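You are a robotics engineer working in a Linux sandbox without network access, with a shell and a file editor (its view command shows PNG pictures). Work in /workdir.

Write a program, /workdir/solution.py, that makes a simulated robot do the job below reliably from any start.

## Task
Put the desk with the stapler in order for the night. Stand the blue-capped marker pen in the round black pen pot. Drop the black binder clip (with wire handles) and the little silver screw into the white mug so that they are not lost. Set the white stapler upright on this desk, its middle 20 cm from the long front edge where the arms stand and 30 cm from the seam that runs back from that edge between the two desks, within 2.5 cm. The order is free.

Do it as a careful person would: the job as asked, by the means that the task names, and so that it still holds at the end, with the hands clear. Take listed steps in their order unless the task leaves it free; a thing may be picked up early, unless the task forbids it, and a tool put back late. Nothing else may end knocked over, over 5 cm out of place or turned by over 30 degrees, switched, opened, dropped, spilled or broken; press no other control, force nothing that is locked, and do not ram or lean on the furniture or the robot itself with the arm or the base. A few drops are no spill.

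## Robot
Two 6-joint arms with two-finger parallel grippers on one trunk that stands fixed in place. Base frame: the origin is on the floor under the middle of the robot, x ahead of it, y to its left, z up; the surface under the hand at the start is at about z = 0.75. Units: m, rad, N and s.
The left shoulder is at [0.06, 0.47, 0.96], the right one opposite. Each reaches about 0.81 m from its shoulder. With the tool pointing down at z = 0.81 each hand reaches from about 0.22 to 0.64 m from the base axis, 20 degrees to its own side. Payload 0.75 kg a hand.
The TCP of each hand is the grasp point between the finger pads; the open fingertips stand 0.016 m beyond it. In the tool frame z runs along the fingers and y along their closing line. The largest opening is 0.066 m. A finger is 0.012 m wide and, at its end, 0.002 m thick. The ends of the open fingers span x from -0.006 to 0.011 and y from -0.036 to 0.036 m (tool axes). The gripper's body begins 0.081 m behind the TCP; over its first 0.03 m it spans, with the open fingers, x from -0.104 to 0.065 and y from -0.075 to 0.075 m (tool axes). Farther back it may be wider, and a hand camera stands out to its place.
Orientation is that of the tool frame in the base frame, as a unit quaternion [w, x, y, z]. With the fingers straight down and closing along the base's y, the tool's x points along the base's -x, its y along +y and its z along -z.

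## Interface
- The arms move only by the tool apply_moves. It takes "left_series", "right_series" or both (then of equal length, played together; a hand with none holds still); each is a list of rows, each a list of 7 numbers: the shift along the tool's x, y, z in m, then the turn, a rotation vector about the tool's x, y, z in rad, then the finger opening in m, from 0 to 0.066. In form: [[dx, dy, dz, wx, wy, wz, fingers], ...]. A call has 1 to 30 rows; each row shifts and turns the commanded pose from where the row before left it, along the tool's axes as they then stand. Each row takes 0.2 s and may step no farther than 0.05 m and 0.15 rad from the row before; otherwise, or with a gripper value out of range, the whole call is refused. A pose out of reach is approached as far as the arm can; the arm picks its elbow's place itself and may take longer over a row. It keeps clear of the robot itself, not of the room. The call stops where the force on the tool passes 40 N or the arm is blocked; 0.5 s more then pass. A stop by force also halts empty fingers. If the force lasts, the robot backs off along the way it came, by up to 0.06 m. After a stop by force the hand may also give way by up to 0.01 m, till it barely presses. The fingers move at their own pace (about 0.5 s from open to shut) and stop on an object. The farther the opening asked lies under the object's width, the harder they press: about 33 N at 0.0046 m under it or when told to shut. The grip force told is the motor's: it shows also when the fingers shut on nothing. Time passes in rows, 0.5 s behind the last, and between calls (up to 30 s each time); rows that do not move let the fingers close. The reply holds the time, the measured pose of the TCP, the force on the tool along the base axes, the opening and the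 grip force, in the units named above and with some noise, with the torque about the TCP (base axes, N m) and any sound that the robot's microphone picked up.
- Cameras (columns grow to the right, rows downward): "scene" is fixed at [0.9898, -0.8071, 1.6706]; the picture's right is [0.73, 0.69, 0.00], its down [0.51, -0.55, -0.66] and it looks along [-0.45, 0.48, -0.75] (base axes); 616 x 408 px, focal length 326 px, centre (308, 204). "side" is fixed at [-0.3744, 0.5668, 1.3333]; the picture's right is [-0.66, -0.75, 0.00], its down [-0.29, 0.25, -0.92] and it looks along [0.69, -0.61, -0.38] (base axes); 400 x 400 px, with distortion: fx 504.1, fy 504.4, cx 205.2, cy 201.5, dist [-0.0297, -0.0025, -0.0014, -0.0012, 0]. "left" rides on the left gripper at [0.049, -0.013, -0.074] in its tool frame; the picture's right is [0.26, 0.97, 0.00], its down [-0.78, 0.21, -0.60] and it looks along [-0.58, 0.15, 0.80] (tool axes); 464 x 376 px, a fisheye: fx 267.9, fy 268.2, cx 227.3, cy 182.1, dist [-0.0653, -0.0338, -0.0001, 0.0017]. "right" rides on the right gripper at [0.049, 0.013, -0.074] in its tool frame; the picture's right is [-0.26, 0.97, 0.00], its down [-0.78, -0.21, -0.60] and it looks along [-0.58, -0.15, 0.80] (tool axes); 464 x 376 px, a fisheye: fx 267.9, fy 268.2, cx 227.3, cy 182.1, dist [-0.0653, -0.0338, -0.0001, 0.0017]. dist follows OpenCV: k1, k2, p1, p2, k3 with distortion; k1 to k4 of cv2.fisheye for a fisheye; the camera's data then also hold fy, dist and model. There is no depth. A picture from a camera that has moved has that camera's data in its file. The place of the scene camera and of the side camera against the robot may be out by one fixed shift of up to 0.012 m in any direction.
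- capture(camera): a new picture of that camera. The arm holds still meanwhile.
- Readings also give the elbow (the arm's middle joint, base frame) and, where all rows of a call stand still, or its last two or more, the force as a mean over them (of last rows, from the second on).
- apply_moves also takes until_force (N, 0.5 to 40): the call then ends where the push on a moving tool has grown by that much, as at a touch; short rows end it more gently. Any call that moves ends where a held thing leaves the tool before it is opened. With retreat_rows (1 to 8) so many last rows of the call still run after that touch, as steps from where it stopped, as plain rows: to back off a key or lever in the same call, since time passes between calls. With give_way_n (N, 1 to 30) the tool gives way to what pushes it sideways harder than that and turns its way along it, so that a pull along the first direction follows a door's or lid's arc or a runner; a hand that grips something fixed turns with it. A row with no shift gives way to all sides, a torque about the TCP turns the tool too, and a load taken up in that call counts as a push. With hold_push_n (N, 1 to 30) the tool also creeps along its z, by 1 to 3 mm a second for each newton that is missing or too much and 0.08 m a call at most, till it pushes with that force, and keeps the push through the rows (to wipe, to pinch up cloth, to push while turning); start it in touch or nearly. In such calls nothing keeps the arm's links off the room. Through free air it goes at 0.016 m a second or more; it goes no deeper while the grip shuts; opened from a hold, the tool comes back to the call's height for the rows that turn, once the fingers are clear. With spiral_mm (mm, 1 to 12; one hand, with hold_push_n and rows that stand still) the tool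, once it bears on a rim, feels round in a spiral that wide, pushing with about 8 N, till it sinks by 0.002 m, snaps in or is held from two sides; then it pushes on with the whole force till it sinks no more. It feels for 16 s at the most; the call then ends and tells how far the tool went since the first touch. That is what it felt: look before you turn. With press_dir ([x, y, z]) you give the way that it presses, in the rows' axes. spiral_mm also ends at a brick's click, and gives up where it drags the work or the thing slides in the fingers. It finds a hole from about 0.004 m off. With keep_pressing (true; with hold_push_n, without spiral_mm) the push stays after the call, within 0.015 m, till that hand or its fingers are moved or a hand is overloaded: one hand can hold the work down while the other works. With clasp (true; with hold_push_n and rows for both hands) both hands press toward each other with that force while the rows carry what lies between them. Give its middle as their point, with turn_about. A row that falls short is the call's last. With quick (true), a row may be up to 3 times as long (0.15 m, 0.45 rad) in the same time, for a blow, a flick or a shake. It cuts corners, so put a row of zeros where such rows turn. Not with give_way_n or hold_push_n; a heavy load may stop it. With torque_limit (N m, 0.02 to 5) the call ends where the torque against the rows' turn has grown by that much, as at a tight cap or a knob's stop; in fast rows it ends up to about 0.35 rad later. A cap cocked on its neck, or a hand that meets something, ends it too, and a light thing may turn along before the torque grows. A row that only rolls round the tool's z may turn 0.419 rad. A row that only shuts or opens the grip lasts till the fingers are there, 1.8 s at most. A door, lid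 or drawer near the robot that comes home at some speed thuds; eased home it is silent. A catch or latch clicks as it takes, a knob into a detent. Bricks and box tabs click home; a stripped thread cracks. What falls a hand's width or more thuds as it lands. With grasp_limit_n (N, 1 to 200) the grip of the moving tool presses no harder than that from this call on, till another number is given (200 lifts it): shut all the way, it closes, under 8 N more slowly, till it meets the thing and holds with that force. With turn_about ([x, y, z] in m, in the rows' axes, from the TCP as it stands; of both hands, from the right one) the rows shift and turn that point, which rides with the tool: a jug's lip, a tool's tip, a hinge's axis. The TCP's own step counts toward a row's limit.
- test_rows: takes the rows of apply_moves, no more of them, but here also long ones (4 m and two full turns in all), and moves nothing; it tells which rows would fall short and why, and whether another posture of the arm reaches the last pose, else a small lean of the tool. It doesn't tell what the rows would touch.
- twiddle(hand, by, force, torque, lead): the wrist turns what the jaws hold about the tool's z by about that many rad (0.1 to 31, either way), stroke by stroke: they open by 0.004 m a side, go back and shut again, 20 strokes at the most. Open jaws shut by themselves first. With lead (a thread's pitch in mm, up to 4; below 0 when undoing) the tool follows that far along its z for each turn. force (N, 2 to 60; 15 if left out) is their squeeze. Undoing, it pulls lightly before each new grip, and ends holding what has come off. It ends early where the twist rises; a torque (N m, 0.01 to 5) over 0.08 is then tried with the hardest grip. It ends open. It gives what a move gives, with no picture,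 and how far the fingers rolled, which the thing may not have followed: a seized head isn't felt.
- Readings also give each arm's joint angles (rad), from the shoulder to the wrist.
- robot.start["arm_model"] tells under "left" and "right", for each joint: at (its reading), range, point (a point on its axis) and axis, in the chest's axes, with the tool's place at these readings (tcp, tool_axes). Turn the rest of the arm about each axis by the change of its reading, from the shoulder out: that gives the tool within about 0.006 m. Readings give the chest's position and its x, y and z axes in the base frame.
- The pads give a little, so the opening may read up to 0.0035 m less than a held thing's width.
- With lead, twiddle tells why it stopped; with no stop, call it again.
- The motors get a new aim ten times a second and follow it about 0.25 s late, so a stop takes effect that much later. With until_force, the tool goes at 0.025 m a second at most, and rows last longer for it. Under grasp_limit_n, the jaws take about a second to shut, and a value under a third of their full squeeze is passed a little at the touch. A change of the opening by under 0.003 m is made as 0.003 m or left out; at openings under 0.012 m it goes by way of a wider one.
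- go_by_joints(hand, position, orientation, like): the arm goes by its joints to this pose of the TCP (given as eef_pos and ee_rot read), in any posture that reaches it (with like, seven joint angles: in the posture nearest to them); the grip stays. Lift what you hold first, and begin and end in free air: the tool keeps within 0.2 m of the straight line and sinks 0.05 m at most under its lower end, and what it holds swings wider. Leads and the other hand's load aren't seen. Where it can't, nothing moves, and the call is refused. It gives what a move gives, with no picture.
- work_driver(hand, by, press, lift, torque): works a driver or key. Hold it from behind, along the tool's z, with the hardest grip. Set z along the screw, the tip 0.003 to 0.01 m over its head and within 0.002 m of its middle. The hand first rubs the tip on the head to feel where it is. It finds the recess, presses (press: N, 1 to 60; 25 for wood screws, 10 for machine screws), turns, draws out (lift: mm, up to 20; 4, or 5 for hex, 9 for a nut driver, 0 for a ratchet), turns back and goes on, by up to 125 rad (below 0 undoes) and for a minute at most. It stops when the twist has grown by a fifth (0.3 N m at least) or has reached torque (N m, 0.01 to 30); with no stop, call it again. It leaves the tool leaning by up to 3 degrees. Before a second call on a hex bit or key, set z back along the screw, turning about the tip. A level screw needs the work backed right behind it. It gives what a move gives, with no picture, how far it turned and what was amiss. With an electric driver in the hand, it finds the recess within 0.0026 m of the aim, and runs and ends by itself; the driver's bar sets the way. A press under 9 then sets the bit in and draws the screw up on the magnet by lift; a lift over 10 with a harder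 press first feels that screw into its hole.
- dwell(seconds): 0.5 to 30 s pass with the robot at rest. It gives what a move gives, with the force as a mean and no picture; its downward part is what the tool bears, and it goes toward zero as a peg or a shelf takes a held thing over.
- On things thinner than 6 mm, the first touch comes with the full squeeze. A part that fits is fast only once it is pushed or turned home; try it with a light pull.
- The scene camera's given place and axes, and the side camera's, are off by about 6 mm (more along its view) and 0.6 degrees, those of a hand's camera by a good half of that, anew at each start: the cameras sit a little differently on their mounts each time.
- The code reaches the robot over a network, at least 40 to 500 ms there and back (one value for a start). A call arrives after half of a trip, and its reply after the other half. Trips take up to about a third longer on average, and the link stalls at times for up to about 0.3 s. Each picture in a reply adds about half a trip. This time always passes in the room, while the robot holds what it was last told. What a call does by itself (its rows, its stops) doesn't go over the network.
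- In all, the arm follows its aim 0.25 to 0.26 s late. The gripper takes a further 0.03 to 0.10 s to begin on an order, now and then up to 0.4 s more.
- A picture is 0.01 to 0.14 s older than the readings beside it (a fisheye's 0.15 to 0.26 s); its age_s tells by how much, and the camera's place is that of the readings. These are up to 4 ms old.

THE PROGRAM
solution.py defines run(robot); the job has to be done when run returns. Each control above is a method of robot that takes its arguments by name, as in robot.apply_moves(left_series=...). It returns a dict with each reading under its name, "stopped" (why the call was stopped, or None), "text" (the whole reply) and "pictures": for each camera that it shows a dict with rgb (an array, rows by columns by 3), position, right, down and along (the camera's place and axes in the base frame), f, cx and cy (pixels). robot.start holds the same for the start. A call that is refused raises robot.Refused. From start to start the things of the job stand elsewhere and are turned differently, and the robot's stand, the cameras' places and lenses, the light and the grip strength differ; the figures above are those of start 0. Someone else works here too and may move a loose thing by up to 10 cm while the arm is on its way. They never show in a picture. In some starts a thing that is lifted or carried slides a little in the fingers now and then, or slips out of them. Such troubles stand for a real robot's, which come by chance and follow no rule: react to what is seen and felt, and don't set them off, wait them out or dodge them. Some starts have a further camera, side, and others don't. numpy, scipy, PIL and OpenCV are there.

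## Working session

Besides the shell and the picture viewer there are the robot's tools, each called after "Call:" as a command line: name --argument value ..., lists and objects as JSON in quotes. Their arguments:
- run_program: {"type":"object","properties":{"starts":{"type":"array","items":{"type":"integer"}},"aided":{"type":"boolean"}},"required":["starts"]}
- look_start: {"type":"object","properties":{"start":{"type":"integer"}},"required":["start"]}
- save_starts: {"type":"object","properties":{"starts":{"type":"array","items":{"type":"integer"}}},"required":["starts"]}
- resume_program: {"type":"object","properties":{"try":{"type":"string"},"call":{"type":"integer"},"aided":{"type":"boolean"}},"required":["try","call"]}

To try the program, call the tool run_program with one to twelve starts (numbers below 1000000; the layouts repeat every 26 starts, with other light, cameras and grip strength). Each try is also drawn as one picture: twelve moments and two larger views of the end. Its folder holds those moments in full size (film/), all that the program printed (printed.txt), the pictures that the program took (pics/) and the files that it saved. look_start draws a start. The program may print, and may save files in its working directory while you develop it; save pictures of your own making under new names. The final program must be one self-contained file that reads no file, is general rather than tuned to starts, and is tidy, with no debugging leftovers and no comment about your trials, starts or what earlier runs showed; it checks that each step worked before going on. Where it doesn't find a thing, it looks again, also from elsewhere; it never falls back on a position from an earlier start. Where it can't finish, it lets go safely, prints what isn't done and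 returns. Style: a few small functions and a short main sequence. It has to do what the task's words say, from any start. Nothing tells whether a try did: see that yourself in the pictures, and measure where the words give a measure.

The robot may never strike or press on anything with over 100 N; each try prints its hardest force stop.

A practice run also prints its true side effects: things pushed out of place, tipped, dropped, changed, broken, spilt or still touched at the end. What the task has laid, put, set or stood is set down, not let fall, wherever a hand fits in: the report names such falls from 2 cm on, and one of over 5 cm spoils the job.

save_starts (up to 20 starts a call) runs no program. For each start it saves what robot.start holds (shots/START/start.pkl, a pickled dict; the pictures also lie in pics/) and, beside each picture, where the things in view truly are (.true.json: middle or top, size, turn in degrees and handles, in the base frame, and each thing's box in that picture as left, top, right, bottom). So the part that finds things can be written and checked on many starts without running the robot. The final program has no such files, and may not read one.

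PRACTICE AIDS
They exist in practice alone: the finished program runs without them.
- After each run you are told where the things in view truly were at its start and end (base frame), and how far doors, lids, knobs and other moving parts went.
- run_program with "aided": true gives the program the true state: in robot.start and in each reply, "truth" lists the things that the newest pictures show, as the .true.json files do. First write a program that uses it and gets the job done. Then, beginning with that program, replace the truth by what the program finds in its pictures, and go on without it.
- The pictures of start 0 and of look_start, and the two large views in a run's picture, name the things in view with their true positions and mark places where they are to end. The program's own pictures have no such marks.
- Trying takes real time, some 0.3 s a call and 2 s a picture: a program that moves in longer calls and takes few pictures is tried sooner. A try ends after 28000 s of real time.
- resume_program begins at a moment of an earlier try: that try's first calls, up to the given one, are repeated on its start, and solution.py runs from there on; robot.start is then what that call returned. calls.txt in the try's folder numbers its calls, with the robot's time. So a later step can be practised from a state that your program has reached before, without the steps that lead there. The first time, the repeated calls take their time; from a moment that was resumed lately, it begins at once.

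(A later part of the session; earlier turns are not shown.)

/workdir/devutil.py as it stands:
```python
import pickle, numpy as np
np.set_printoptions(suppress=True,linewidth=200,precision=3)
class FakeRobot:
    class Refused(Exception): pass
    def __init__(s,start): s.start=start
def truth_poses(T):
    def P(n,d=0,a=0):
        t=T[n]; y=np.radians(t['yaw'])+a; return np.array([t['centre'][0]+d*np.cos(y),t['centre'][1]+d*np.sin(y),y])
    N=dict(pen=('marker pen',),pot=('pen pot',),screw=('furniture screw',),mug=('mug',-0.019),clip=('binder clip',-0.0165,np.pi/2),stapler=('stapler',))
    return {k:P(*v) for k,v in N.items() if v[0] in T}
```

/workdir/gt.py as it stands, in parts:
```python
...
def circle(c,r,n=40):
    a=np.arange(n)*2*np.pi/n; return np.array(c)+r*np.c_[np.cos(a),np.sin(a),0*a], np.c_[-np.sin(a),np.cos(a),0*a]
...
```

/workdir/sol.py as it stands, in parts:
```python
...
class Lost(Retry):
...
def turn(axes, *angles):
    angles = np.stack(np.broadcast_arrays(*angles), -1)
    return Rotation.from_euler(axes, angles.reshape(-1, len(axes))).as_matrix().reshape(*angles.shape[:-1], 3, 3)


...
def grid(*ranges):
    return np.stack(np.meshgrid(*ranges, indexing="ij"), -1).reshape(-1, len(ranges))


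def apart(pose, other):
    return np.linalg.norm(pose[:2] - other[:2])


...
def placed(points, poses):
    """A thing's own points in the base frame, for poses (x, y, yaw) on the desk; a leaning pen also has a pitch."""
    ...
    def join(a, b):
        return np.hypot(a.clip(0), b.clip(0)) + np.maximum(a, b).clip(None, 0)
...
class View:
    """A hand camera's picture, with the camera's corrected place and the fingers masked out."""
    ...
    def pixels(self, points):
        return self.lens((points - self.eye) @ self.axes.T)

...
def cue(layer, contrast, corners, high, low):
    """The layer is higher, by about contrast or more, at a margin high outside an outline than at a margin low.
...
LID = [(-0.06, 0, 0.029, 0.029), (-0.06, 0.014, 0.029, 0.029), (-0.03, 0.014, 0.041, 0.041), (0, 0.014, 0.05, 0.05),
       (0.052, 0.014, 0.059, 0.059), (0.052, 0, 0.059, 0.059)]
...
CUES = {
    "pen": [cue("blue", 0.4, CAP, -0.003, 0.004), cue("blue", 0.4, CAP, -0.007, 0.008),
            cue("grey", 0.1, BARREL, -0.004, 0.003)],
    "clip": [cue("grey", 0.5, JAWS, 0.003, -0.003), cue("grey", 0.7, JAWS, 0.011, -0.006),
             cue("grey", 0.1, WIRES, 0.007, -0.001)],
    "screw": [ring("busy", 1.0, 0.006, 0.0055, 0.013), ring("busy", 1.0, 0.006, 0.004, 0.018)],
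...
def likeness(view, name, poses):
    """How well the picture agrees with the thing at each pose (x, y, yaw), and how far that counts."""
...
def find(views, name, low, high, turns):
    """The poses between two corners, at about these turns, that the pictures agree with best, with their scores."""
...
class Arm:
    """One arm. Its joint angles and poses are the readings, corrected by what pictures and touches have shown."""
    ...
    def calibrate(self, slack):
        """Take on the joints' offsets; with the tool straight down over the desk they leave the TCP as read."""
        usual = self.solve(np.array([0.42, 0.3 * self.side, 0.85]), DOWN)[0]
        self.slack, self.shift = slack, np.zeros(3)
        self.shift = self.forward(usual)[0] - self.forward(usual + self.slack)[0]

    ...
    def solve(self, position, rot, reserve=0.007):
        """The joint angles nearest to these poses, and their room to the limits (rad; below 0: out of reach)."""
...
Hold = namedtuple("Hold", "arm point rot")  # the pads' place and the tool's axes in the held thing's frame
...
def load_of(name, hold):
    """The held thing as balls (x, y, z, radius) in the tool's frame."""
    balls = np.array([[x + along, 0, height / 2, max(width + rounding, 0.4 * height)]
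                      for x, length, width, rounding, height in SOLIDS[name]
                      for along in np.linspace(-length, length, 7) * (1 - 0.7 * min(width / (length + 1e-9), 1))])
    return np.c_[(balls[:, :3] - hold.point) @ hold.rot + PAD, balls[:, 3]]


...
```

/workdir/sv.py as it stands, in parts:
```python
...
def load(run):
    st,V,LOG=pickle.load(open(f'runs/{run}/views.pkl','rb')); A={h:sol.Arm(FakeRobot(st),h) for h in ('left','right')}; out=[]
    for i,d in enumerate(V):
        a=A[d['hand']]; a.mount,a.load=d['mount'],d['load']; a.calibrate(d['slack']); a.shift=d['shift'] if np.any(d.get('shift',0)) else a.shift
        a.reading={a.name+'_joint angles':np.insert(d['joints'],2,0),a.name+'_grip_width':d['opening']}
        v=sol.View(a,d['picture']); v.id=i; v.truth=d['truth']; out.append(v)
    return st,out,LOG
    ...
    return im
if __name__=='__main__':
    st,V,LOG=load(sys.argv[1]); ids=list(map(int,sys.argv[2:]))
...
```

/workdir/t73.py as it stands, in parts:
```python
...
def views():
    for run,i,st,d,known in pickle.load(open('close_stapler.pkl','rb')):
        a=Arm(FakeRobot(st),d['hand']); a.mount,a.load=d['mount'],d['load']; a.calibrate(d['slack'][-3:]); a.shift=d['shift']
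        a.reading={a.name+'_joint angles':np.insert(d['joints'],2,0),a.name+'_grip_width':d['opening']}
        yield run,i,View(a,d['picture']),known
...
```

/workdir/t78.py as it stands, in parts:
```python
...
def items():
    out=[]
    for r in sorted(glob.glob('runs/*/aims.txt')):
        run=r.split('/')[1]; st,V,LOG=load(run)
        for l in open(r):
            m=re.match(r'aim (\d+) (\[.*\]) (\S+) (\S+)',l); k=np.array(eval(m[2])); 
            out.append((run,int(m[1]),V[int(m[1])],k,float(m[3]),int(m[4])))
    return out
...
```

View /workdir/v/a.png

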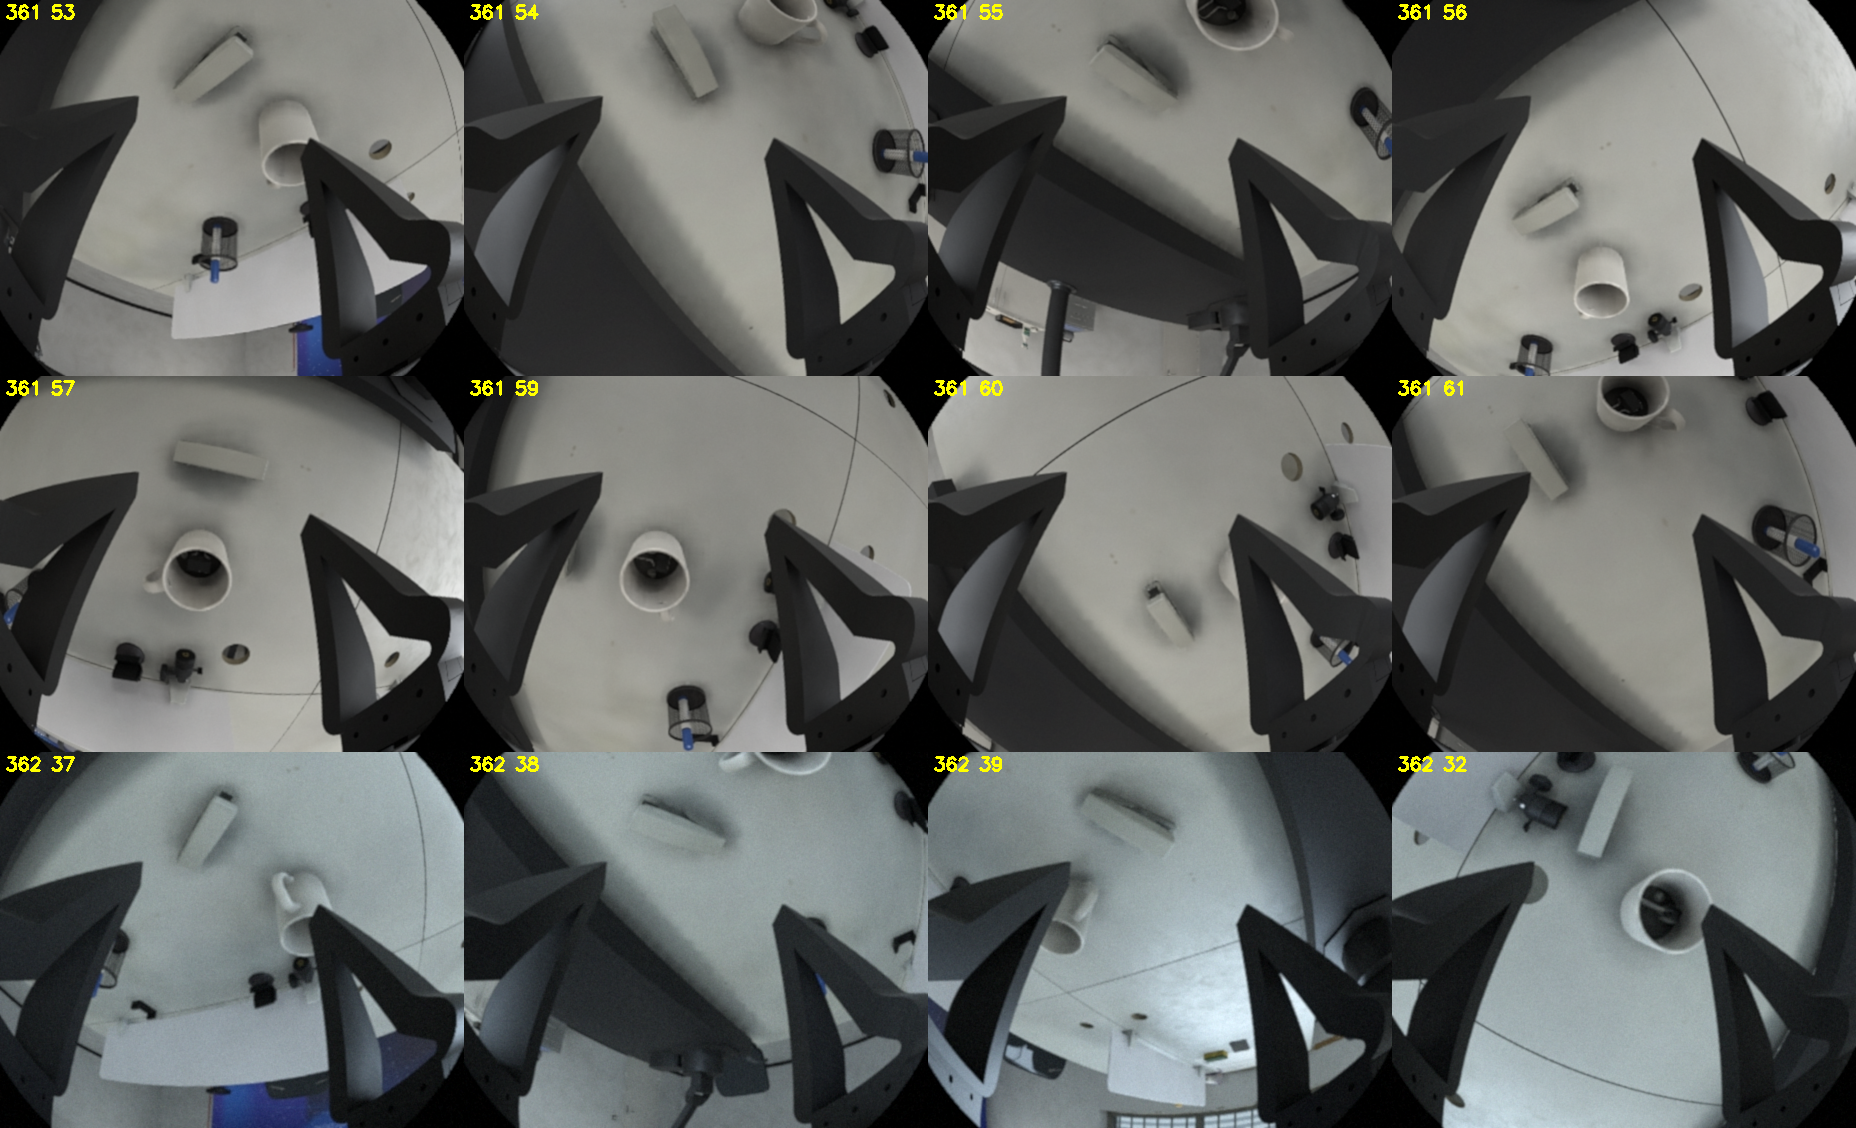

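```bash
cd /workdir && nproc && cat > rv.py <<'E'
import pickle,copy,json,numpy as np,cv2,sol
from devutil import *
class Run:
    def __init__(s,name):
        s.name=name; s.start,s.V,s.LOG=pickle.load(open(f'runs/{name}/views.pkl','rb'))
        s.arms={h:sol.Arm(FakeRobot(s.start),h) for h in ('left','right')}
    def make(s,hand,joints,opening,load,picture,shift=None):
        d=[v for v in s.V if v['hand']==hand][-1]; arm=copy.copy(s.arms[hand]); arm.mount=d['mount']; arm.calibrate(d['slack']); arm.load=load
        if shift is not None: arm.shift=shift
        arm.reading={hand+'_joint angles':np.insert(joints,2,0),hand+'_grip_width':opening}
        return sol.View(arm,picture)
    def view(s,i):
        d=s.V[i]; return s.make(d['hand'],d['joints'],d['opening'],d['load'],d['picture'],d['shift'] if i>=12 else None)
    def pic(s,run,name,opening=0.066,load=sol.NO_LOAD):
        hand=name.split('_')[1]; j=json.load(open(f'runs/{run}/pics/{name}.json')); j['rgb']=cv2.imread(f'runs/{run}/pics/{name}.png')[...,::-1].copy()
        a=s.arms[hand]; rot=np.array([j[k] for k in('right','down','along')]).T@a.camera_axes
        return s.make(hand,a.solve(j['position']-rot@a.mount,rot,0)[0],opening,load,j)
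E
cat > t84.py <<'E'
from rv import *
import glob
R=Run('061_start361'); pot=np.array([0.612,-0.08,0])
for flip in (0,np.pi):
  for tilt in (-24,24):
    hold=sol.Hold(None,np.array([-0.046,0,0.009]),sol.turn('ZY',flip,np.radians(tilt))@sol.DOWN)
    if hold.rot[0,0]*-1>=0 and hold.rot[2,0]<0: load=sol.load_of('pen',hold)
vs=[R.pic('060_start361',n,0.0156,load) for n in ('097_left','102_left','108_left','113_left')]
ims=[]
for v in vs:
    p,s=max(sol.find([v],'pot',pot[:2]-0.04,pot[:2]+0.04,np.zeros((1,1))),key=lambda a:a[1]); print(p-pot,s,sol.likeness(v,'pot',p[None]))
    im=v.picture['rgb'][...,::-1].copy(); im[~v.clear,2]=160
    for c in sol.CUES['pot']:
        for m in c.margins:
            for u in v.pixels(sol.placed(np.c_[c.outward*m,c.spots[:,2]],pot)): cv2.circle(im,tuple(u.round().astype(int).tolist()),1,(0,255,0),-1)
    ims.append(cv2.resize(im[:190,120:350],None,fx=2,fy=2))
cv2.imwrite('v/a.png',np.hstack(ims))
print(max(sol.find(vs[1:],'pot',pot[:2]-0.12,pot[:2]+0.12,np.zeros((1,1))),key=lambda a:a[1]))
A=[];S=[]
for f in sorted(glob.glob('runs/0[3456]*/views.pkl')):
    start,V,LOG=pickle.load(open(f,'rb'))
    for l in LOG:
        if l['name']=='pot' and len(l['views'])==1 and len(V[l['views'][0]]['load']): A.append(round(float(l['score']),2))
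        if l['name']=='stapler' and len(l['views'])==3 and l['truth'] is not None and l['truth'][0]<0.45: S.append((round(np.degrees(l['truth'][2])%360),round(float(l['score']),2)))
print(sorted(A)); print(sorted(S))
E
python t84.py
```

```text
2
[-0.013  0.023  0.   ] 0.2747000329193892 (array([0.322]), array([0.583]))
[-0.01   0.017  0.   ] 0.3216463380308027 (array([0.364]), array([0.75]))
[-0.04 -0.04  0.  ] 0.0 (array([-0.045]), array([0.]))
[-0.005  0.011  0.   ] 0.3412905413974501 (array([0.386]), array([0.75]))
(array([ 0.605, -0.067,  0.   ]), np.float64(0.35091737017797786))
[0.44, 0.47, 0.52, 0.53, 0.54, 0.54, 0.56, 0.57, 0.58, 0.6, 0.6, 0.61, 0.62, 0.63, 0.63, 0.63, 0.64, 0.66, 0.67, 0.7, 0.75, 0.75, 0.77, 0.78, 0.78, 0.79, 0.8, 0.8, 0.81, 0.81, 0.81, 0.81, 0.81, 0.82]
[(88, 0.36), (121, 0.3), (181, 0.62), (195, 0.68), (195, 0.8), (208, 0.64), (210, 0.69), (223, 0.69), (224, 0.68), (225, 0.67), (225, 0.7), (225, 0.72), (254, 0.69), (268, 0.8)]
```

View /workdir/v/a.png

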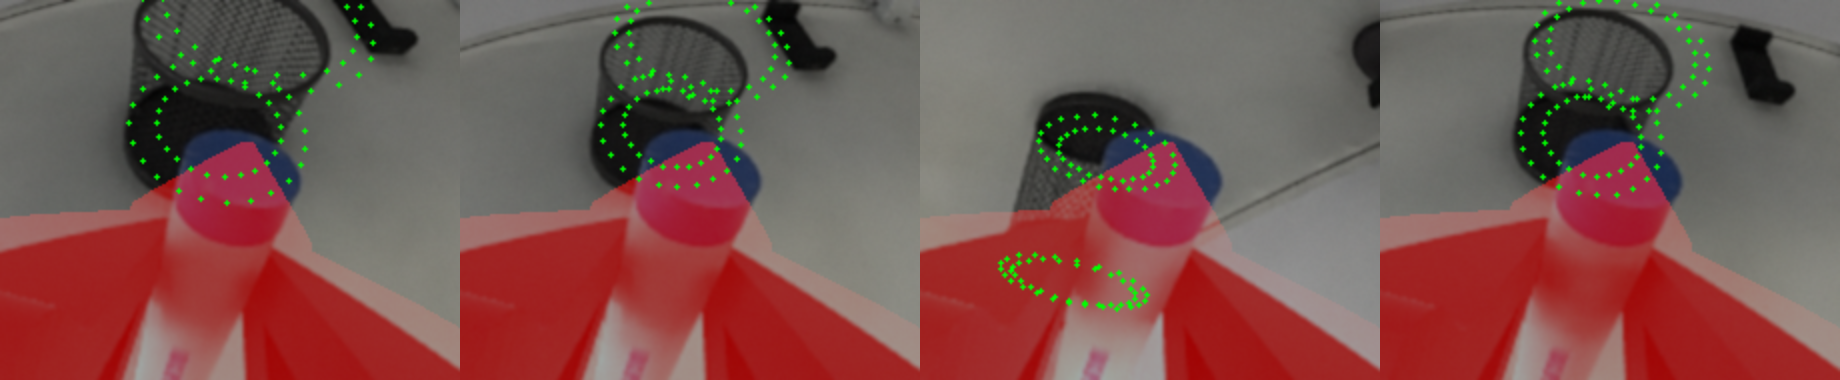

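```bash
cd /workdir && cat > t85.py <<'E'
from rv import *
import glob,sys
from sol import cue,LID
from multiprocessing import Pool
cv2.setNumThreads(1)
base=list(sol.CUES['stapler'])
VAR={'A':base,
 'B':base+[cue('busy',0.15,LID,0,-0.009)],
 'C':base+[cue('busy',0.07,LID,0,-0.009)],
 'D':[base[0],cue('busy',0.1,LID,0,-0.009)],
}
def job(run):
    R=Run(run); out=[]; n12=0
    for l in R.LOG:
        if l['name']!='stapler' or len(l['views'])<3 or l['truth'] is None: continue
        if len(l['views'])>3:
            n12+=1
            if n12>(4 if '061' in run else 1): continue
        vs=[R.view(i) for i in l['views']]; T=l['truth']; row=f"{run} v{l['views'][0]}x{len(vs)} x{T[0]:.2f} y{np.degrees(T[2])%360:.0f}"
        tp={}
        for v in R.V[:l['views'][-1]+1]: tp.update(truth_poses({t['name']:t for t in v['truth'] or []}))
        res={}
        for k,c in VAR.items():
            sol.CUES['stapler']=c
            F=sol.find(vs,'stapler',*l['spots'],sol.grid(np.arange(24)*np.pi/12))
            t=max([s for p,s in F if sol.apart(p,T)<0.025 and np.cos(p[2]-T[2])>0.9],default=0)
            fl=max([s for p,s in F if sol.apart(p,T)<0.04 and np.cos(p[2]-T[2])<-0.9],default=0)
            fa=max([s for p,s in F if sol.apart(p,T)>0.05],default=0)
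            res[k]=(t,fl,fa)
        out.append((row,res))
    return out
if __name__=='__main__':
    runs=[f.split('/')[1] for f in sorted(glob.glob('runs/0[56]*/views.pkl')+glob.glob('runs/04[4-6]*/views.pkl'))]
    with Pool(2) as P: O=[r for o in P.map(job,runs,1) for r in o]
    for row,res in O:
        if min(t-max(fl,fa) for t,fl,fa in res.values())<0.2: print(row,'|'.join(' %s %.2f %.2f %.2f '%(k,*v) for k,v in res.items()))
    for k in VAR:
        a=np.array([r[k] for _,r in O]); print(k,len(a),'true',np.percentile(a[:,0],[0,10,50]),'flip margin',np.percentile(a[:,0]-a[:,1],[0,10,50]),'false',np.percentile(a[:,2],[50,90,100]))
E
OMP_NUM_THREADS=1 timeout 570 python t85.py
```

```text
(no output)
```

```bash
cd /workdir && ls && wc -l solution.py sol.py && cmp solution.py sol.py && sed -n 1,330p sol.py
```

```text
__pycache__
after.txt
again.py
before.txt
cal.pkl
camlib.py
close_stapler.pkl
data.py
dev.py
devutil.py
drop.py
ds.py
e1.py
e10.py
e11.py
e12.py
e13.py
e14.py
e15.py
e16.py
e17.py
e18.py
e19.py
e2.py
e20.py
e21.py
e22.py
e3.py
e4.py
e5.py
e6.py
e7.py
e8.py
e9.py
ed.py
exp_err.py
final_10of10.py
fitmodel.py
gt.py
gt2.py
k2.py
kin.py
lean.py
m344.py
mont.py
only_stapler.py
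part1.py
part2.py
pics
probe_down.py
probe_grip.py
runs
rv.py
screwP.pkl
screwP2.pkl
seq.py
sheet.py
sheet2.py
shots
show_truth.py
sol.py
sol_v1.py
sol_v10.py
sol_v11.py
sol_v12.py
sol_v13.py
sol_v14.py
sol_v15.py
sol_v16.py
sol_v17.py
sol_v18.py
sol_v2.py
sol_v3.py
sol_v4.py
sol_v5.py
sol_v6.py
sol_v7.py
sol_v8.py
sol_v9.py
solution.py
squeeze.py
start0
stops.py
stub.py
sv.py
t1.py
t10.py
t11.py
t12.py
t13.py
t14.py
t15.py
t16.py
t17.py
t18.py
t19.py
t2.py
t20.py
t21.py
t22.py
t23.py
t24.py
t25.py
t26.py
t27.py
t28.py
t29.py
t3.py
t30.py
t31.py
t32.py
t33.py
t34.py
t35.py
t36.py
t37.py
t38.py
t39.py
t4.py
t40.py
t41.py
t42.py
t43.py
t44.py
t45.py
t46.py
t47.py
t48.py
t49.py
t5.py
t50.py
t51.py
t52.py
t53.py
t54.py
t55.py
t56.py
t57.py
t58.py
t59.py
t6.py
t60.py
t61.py
t62.py
t63.py
t64.py
t65.py
t66.py
t67.py
t68.py
t69.py
t7.py
t70.py
t71.py
t72.py
t73.py
t74.py
t75.py
t76.py
t77.py
t78.py
t79.py
t8.py
t80.py
t81.py
t82.py
t83.py
t84.py
t85.py
t9.py
tr.sh
v
vis.py
  1130 solution.py
  1130 sol.py
  2260 total
"""Tidy the desk: pen into the pot, screw and clip into the mug, stapler onto its spot.

The hand cameras survey the desk. Its straight edges calibrate the arms, its seams give the stapler's spot, and the
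things are found by fitting their outlines. Each thing is then seen from close up, grasped, delivered and checked in a
new picture. A step that fails raises Retry; the thing is then sought again and the step is planned anew.
"""
import itertools
from collections import namedtuple
from contextlib import suppress

import cv2
import numpy as np
from scipy.ndimage import gaussian_filter1d, maximum_filter, minimum_filter
from scipy.spatial.transform import Rotation

DESK, DESK_DEPTH = 0.75, 0.614  # the desk top's height, and its size from the front edge to the back seam
FROM_FRONT, FROM_SEAM = 0.20, 0.30  # the stapler's spot
UP = np.array([0.0, 0.0, 1.0])
DOWN = np.diag([-1.0, 1.0, -1.0])  # the tool's axes with the fingers straight down
OPEN, SHUT = 0.066, 0.001  # the widest opening, and the one under which the fingers hold nothing
PAD = np.array([0.005, 0.0, 0.008])  # where the fingertips hold a thing, in the tool's frame
PARK = np.array([0.0, -0.5, 1.8, 0.0, 1.75, 0.0])  # the joint angles of an arm that is out of the way


class Retry(Exception):
    """A step did not work out."""


class Lost(Retry):
    """A thing was not found anywhere."""


# ---------------------------------------------------------------- geometry

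def turn(axes, *angles):
    angles = np.stack(np.broadcast_arrays(*angles), -1)
    return Rotation.from_euler(axes, angles.reshape(-1, len(axes))).as_matrix().reshape(*angles.shape[:-1], 3, 3)


def inverse(rot):
    return np.swapaxes(rot, -1, -2)


def blend(first, last, shares):
    """Orientations on the shortest turn from one to another."""
    whole = Rotation.from_matrix(first.T @ last).as_rotvec()
    return first @ Rotation.from_rotvec(np.outer(shares, whole)).as_matrix()


def wrap(angle):
    return (angle + np.pi) % (2 * np.pi) - np.pi


def grid(*ranges):
    return np.stack(np.meshgrid(*ranges, indexing="ij"), -1).reshape(-1, len(ranges))


def apart(pose, other):
    return np.linalg.norm(pose[:2] - other[:2])


def leaning(poses):
    return poses.shape[-1] > 3


def placed(points, poses):
    """A thing's own points in the base frame, for poses (x, y, yaw) on the desk; a leaning pen also has a pitch."""
    if leaning(poses):
        x, y, *angles = np.moveaxis(poses, -1, 0)
        rots = turn("ZYX"[:len(angles)], *angles)
        middle = np.stack([x, y, DESK + 0.007 + 0.066 * abs(rots[..., 2, 0])], -1)
        return middle[..., None, :] + (points - 0.009 * UP) @ inverse(rots)
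    cos, sin = np.cos(poses[..., 2:]), np.sin(poses[..., 2:])
    x, y, z = np.moveaxis(points, -1, 0)
    x, y = poses[..., :1] + cos * x - sin * y, poses[..., 1:2] + sin * x + cos * y
    return np.stack(np.broadcast_arrays(x, y, z + DESK), -1)


def distance(points, blocks):
    """From each point to the nearest block (x, y, yaw, half length, half width, rounding, bottom, top)."""
    def join(a, b):
        return np.hypot(a.clip(0), b.clip(0)) + np.maximum(a, b).clip(None, 0)
    x, y, yaw, length, width, rounding, bottom, top = np.transpose(blocks)
    dx, dy, z = points[..., :1] - x, points[..., 1:2] - y, points[..., 2:]
    flat = join(abs(dx * np.cos(yaw) + dy * np.sin(yaw)) - length, abs(dy * np.cos(yaw) - dx * np.sin(yaw)) - width)
    return join(flat - rounding, np.maximum(z - top, bottom - z)).min(-1)


def climb(score, start, step, rounds=8):
    """Pattern search for the top of a vectorised score."""
    moves = np.unique(grid(*[(0, -1, 1)] * len(start)) * step, axis=0)
    for k in range(rounds):
        tries = start + moves * 0.7 ** k
        values = score(tries)
        start = tries[values.argmax()]
    return start, values.max()


# ---------------------------------------------------------------- pictures

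# One finger of a shut hand, in the tool's frame: the outline of its tip, and the corners of its hull.
TIP_OUTLINE = np.array([[0.0157, 0.0155, -0.015], [0.010, 0, 0.016], [0, 0, 0.016], [-0.0123, 0.003, -0.020]])
FINGER = np.array([[x, y, z] for x, z, thick in ((0.010, 0.016, 0.002), (0, 0.016, 0.002), (0.028, -0.048, 0.027),
                                                 (0.031, -0.07, 0.03), (-0.024, -0.058, 0.025), (-0.024, -0.08, 0.04))
                   for y in (0, thick)])


def sample(image, pixels):
    flat = np.asarray(pixels, np.float32).reshape(-1, 2)
    folded = np.resize(flat, (len(flat) // 1024 + 1, 1024, 2))
    values = cv2.remap(image, folded, None, cv2.INTER_LINEAR, borderValue=np.nan)
    return values.ravel()[:len(flat)].reshape(pixels.shape[:-1])


class View:
    """A hand camera's picture, with the camera's corrected place and the fingers masked out."""

    def __init__(self, arm, picture):
        self.arm, self.picture = arm, picture
        self.joints, self.opening, self.load = arm.read_joints(), arm.width(), arm.load
        rgb = cv2.GaussianBlur(picture["rgb"].astype(np.float32), (0, 0), 0.8) + 8
        self.grey, self.blue = np.log(rgb.mean(2)), np.log(rgb[..., 2] / rgb[..., 0])
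        self.place()

    def lens(self, rays):
        x, y, z = np.moveaxis(rays.astype(np.float32), -1, 0)
        radius = np.sqrt(x * x + y * y) + 1e-9
        angle = np.minimum(np.arctan2(radius, z), 1.3)
        scale = angle * np.polyval(np.float32([*self.picture["dist"][::-1], 1]), angle * angle) / radius
        f, fy, cx, cy = (float(self.picture[key]) for key in ("f", "fy", "cx", "cy"))
        return np.stack([x * scale * f + cx, y * scale * fy + cy], -1)

    def tool_pixels(self, points):
        return self.lens((points - self.arm.mount) @ self.arm.camera_axes.T)

    def pixels(self, points):
        return self.lens((points - self.eye) @ self.axes.T)

    def read(self, layer, points):
        """The layer's values where points of the base frame show; NaN where they are hidden."""
        return sample(self.layers[layer], self.pixels(points))

    def place(self):
        """Work out the camera's place and the masked layers from the arm's present calibration."""
        arm = self.arm
        position, rot, _ = arm.forward(self.joints + arm.slack)
        self.eye, self.axes = position + rot @ arm.mount, arm.camera_axes @ rot.T
        rows, columns = np.indices(self.grey.shape)
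        hidden = (np.hypot(columns - self.picture["cx"], rows - self.picture["cy"]) > 228).astype(np.uint8)
        bodies = [(FINGER + [0, self.opening / 2, 0]) * [1, side, 1] for side in (-1, 1)]
        if len(self.load):
            bulk = self.load[self.load[:, 3] == self.load[:, 3].max()]
            bodies.append((bulk[:, None, :3] + bulk[:, None, 3:] * 1.3 * np.r_[np.eye(3), -np.eye(3)]).reshape(-1, 3))
        for corners in bodies:
            edges = self.tool_pixels(np.linspace(corners[:, None], corners[None], 7).reshape(-1, 3))
            cv2.fillConvexPoly(hidden, cv2.convexHull(edges.astype(np.int32)), 1)
        self.clear = cv2.dilate(hidden, np.ones((7, 7))) == 0
        busy = np.log(cv2.GaussianBlur(np.hypot(*np.gradient(self.grey)), (0, 0), 1.0) + 0.02)
        self.layers = {name: np.where(self.clear, layer, np.nan).astype(np.float32)
                       for name, layer in (("grey", self.grey), ("blue", self.blue), ("busy", busy))}

    def straight_edges(self, size=640, focal=230):
        """For each straight edge the normal (tool axes) of its plane through the camera, as long as the edge."""
        rays = np.c_[grid(range(size), range(size))[:, ::-1] - size / 2, np.full(size * size, focal)]
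        flat = np.nan_to_num(np.exp(sample(self.grey - np.median(self.grey[self.clear]), self.lens(rays))))
        flat = np.clip(flat * 140, 0, 255).astype(np.uint8).reshape(size, size)
        lines = cv2.createLineSegmentDetector(quant=1.0).detect(flat)[0]
        ends = np.insert(np.zeros((0, 2, 2)) if lines is None else lines.reshape(-1, 2, 2) - size / 2, 2, focal, -1)
        ends /= np.linalg.norm(ends, axis=-1, keepdims=True)
        seen = np.isfinite(sample(self.layers["grey"], self.lens(np.linspace(ends[:, 0], ends[:, 1], 7)))).mean(0)
        normals = np.cross(ends[:, 0], ends[:, 1])
        return normals[(seen > 0.7) & (np.linalg.norm(normals, axis=1) > 0.08)] @ self.arm.camera_axes


def fit_mount(views):
    """Where the camera sits on the hand, from the outline of the fingertips."""
    view, grey = views[0], np.max([v.grey for v in views], 0)
    points = np.linspace(TIP_OUTLINE[:-1], TIP_OUTLINE[1:], 12)[1:-1].reshape(-1, 3) + [0, view.opening / 2, 0]
    along = np.tile(np.diff(TIP_OUTLINE, axis=0), (10, 1))
    points, along = np.r_[points, points * [1, -1, 1]], np.r_[along, along * [-1, 1, -1]]
    tangent = view.tool_pixels(points + along * 0.01) - view.tool_pixels(points)
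    inward = tangent[:, ::-1] * [1, -1] / np.linalg.norm(tangent, axis=1, keepdims=True)

    def contrast(shifts):
        at = view.tool_pixels(points - shifts[:, None])
        return sum(np.tanh(sample(grey, at - w * inward) - sample(grey, at + w * inward)).mean(1) for w in (1.5, 4))
    shifts = grid(*[np.linspace(-0.009, 0.009, 13)] * 3)
    return view.arm.mount + climb(contrast, shifts[contrast(shifts).argmax()], 0.001)[0]


def fit_slack(views):
    """The offsets of the joints that make the room's straight edges run along the base axes.

    Those of the wrist are sought. The TCP lies about where it is read, so the waist's goes against the forearm's."""
    edges = [view.straight_edges() for view in views]
    spread = np.c_[np.diag([-0.3, 0, 0]), np.eye(3)]

    def squareness(slacks, width):
        total = -10 * (slacks ** 2).sum(1)
        for view, normals in zip(views, edges):
            length = np.linalg.norm(normals, axis=1)
            rots = view.arm.forward(view.joints + slacks @ spread)[1]
            askew = np.abs(rots @ normals.T).min(1) / length
            total += np.exp(-(askew / width) ** 2) @ length
        return total
    slacks = grid(*[np.linspace(-0.12, 0.12, 13)] * 3)
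    rough = slacks[squareness(slacks, 0.03).argmax()]
    return climb(lambda tries: squareness(tries, 0.015), rough, 0.01, 10)[0] @ spread


def find_seam(views, axis, across, along):
    """Where a thin dark line crosses this axis of the desk."""
    offsets = np.arange(*across, 0.001)
    points = np.insert(grid(offsets, np.linspace(*along, 40))[:, [axis, 1 - axis]], 2, DESK, 1)
    aside, votes = np.eye(3)[axis] * 0.006, 0
    for view in views:
        before, on, behind = (view.read("grey", points + side * aside) for side in (-1, 0, 1))
        depth = np.minimum(before, behind) - on
        votes += np.nan_to_num(np.tanh(depth / 0.15)).clip(0) / np.linalg.norm(points - view.eye, axis=1) ** 3
    votes = gaussian_filter1d(votes.reshape(len(offsets), -1).sum(1), 4)
    if votes.max() < 2.5 * np.median(votes):
        raise Retry("the seams between the desks were not found")
    return offsets[votes.argmax()]


# ---------------------------------------------------------------- the things

Cue = namedtuple("Cue", "layer contrast spots outward margins")


def cue(layer, contrast, corners, high, low):
    """The layer is higher, by about contrast or more, at a margin high outside an outline than at a margin low.

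    The corners (x, y, top, foot) give one half of the outline, from the rear to the front. It is seen at the height
    foot where its side faces the camera, elsewhere at the height top."""
    corners = np.array(corners, float)
    spots = np.linspace(corners[:-1], corners[1:], 7)[1::2].reshape(-1, 4)
    outward = np.tile(np.diff(corners, axis=0)[:, [1, 0]] * [-1, 1], (3, 1))
    outward /= np.linalg.norm(outward, axis=1, keepdims=True)
    return Cue(layer, contrast, np.r_[spots, spots * [1, -1, 1, 1]], np.r_[outward, outward * [1, -1]], (high, low))


def ring(layer, contrast, height, high, low):
    """The layer is higher on a circle of radius high than on one of radius low."""
    angles = np.arange(24) * np.pi / 12
    outward = np.c_[np.cos(angles), np.sin(angles)]
    return Cue(layer, contrast, np.tile([0, 0, height, height], (24, 1)), outward, (high, low))


def arc(y, radius, span, count):
    """Points round the y axis, on both sides of the top."""
    angles = np.linspace(-span, span, count)
    return np.c_[radius * np.sin(angles), [y] * count, radius * np.cos(angles)]


CAP = [(0.019, 0, 0.02, 0.02), (0.019, 0.009, 0.011, 0.008), (0.067, 0.009, 0.011, 0.007), (0.067, 0, 0.018, 0)]
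BARREL = [(-0.06, 0, 0.02, 0.02), (-0.06, 0.0085, 0.01, 0.009), (0.019, 0.0085, 0.01, 0.009), (0.019, 0, 0.02, 0.02)]
JAWS = [(-0.01, 0, 0.016, 0), (-0.01, 0.016, 0.016, 0), (0.009, 0.016, 0.009, 0.005), (0.009, 0.006, 0.009, 0.005)]
WIRES = [(0.016, 0.006, 0.005, 0.005), (0.037, 0.006, 0.005, 0.005), (0.037, 0, 0.005, 0.005)]
LID = [(-0.06, 0, 0.029, 0.029), (-0.06, 0.014, 0.029, 0.029), (-0.03, 0.014, 0.041, 0.041), (0, 0.014, 0.05, 0.05),
       (0.052, 0.014, 0.059, 0.059), (0.052, 0, 0.059, 0.059)]
BLUE_EDGES = [(-0.067, 1), (-0.06, -1), (0.019, 1), (0.067, -1)]  # where along the pen blue begins (1) and ends (-1)
END_ON = 0.62  # the angle from the fingers' line within which a held pen hides its own far end
HANDLE = [(0.047, 0.006, 0.083, 0.083), (0.062, 0.006, 0.081, 0.081), (0.075, 0.006, 0.066, 0.066)]
SCREW_EDGES = [arc(-0.0053, 0.0054, np.pi, 25), arc(-0.003, 0.0059, 1, 11), arc(0.0056, 0.0027, 1.3, 5),
               *[np.linspace([x, 0.001, 0], [x, 0.0056, 0], 6) for x in (-0.0027, 0.0027)]]
CUES = {
    "pen": [cue("blue", 0.4, CAP, -0.003, 0.004), cue("blue", 0.4, CAP, -0.007, 0.008),
            cue("grey", 0.1, BARREL, -0.004, 0.003)],
    "clip": [cue("grey", 0.5, JAWS, 0.003, -0.003), cue("grey", 0.7, JAWS, 0.011, -0.006),
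             cue("grey", 0.1, WIRES, 0.007, -0.001)],
    "screw": [ring("busy", 1.0, 0.006, 0.0055, 0.013), ring("busy", 1.0, 0.006, 0.004, 0.018)],
    "stapler": [cue("grey", 0.06, LID, -0.002, 0.002), cue("grey", 0.12, LID, -0.006, 0.006)],
    "mug": [ring("grey", 0.15, 0.095, 0.037, 0.032), ring("grey", 0.3, 0.095, 0.037, 0.02)],
    "handle": [cue("grey", 0.15, HANDLE, -0.004, 0.005)],
    "pot": [ring("grey", 0.4, 0.096, 0.045, 0.038), ring("grey", 0.6, 0.004, 0.046, 0.032)],
}
CUES["far screw"] = [*CUES["screw"], ring("grey", 0.04, 0.002, 0.016, 0.007)]  # its shadow tells it from a speck
THINGS = ("pot", "mug", "stapler", "pen", "clip", "screw")
ROUND = ("screw", "far screw", "mug", "pot")
# The scores from which a thing counts as found in several pictures, and from which nothing else looks like it.
SURE = {"pen": 0.4, "clip": 0.3, "screw": 0.2, "stapler": 0.3, "mug": 0.4, "pot": 0.2}
UNMISTAKABLE = 0.62
PITCHES = np.radians([-62, -50, -38, -26, 26, 38, 50, 62])  # at which a fallen pen may lean on something


def likeness(view, name, poses):
    """How well the picture agrees with the thing at each pose (x, y, yaw), and how far that counts."""
    sight = view.eye - placed(np.zeros((1, 3)), poses)[:, 0]
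    eye = placed(sight[:, None], poses[:, :3] * [0, 0, -1])[..., :2]
    scores, shown = [], []
    if leaning(poses):  # the pen is round, so its outline is rolled to face the camera
        x, y, z = np.einsum("ni,nij->jn", sight, turn("ZY", *poses.T[2:]))
        poses, eye = np.c_[poses, np.arctan2(-y, z)], np.c_[x, 0 * y][:, None]
    for layer, contrast, spots, outward, margins in CUES[name]:
        heights = np.where(((eye - spots[:, :2]) * outward).sum(-1) > 0, spots[:, 3], spots[:, 2])
        probes = (np.dstack(np.broadcast_arrays(*(spots[:, :2] + margin * outward).T, heights)) for margin in margins)
        high, low = (view.read(layer, placed(points, poses)) for points in probes)
        votes = np.tanh((high - low) / contrast)
        count = np.isfinite(votes).sum(1).clip(1)
        mean = np.nansum(votes, 1) / count
        scatter = np.sqrt(np.nansum((votes - mean[:, None]) ** 2, 1) / count)
        scores.append(mean - (1.3 if "screw" in name else 0.6) * scatter)
        shown.append(count / len(spots))
    nearness = np.minimum(0.35 / np.linalg.norm(sight, axis=1), 1) ** 3
    return np.mean(scores, 0), np.clip((np.min(shown, 0) - 0.25) / 0.5, 0, 1) * nearness


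def find(views, name, low, high, turns):
    """The poses between two corners, at about these turns, that the pictures agree with best, with their scores."""
    step = 0.003 if name in ROUND else 0.006
    spots = np.stack(np.meshgrid(*map(np.arange, low, high, (step, step)), indexing="ij"), -1)
    total, weights = np.zeros((2, len(turns)) + spots.shape[:2])
    slop = 3 if len(views) > 1 else 1
    for view in views:
        sight = np.insert(spots, 2, DESK + CUES[name][0].spots[:, 2].mean(), -1) - view.eye
        near = np.linalg.norm(sight, axis=-1) < np.minimum(sight @ view.axes[2] / 0.6, 0.6)
        for k, angles in enumerate(turns):
            score, weight = np.zeros((2,) + near.shape)
            score[near], weight[near] = likeness(view, name, np.c_[spots[near], np.tile(angles, (near.sum(), 1))])
            total[k] += maximum_filter(score * weight, slop)
            weights[k] += maximum_filter(weight, slop)
    scores, found = total / (weights + 0.3), []
    for _ in range(12 if len(views) > 1 else 4):
        k, i, j = np.unravel_index(scores.argmax(), scores.shape)
        same = (np.cos(turns[:, 0] - turns[k, 0]) > 0.8) & (turns[:, 1:] == turns[k, 1:]).all(1)
        scores[same, max(i - 3, 0):i + 4, max(j - 3, 0):j + 4] = -1
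        found.append(refine(views, name, np.r_[spots[i, j], turns[k]]))
    return found
```

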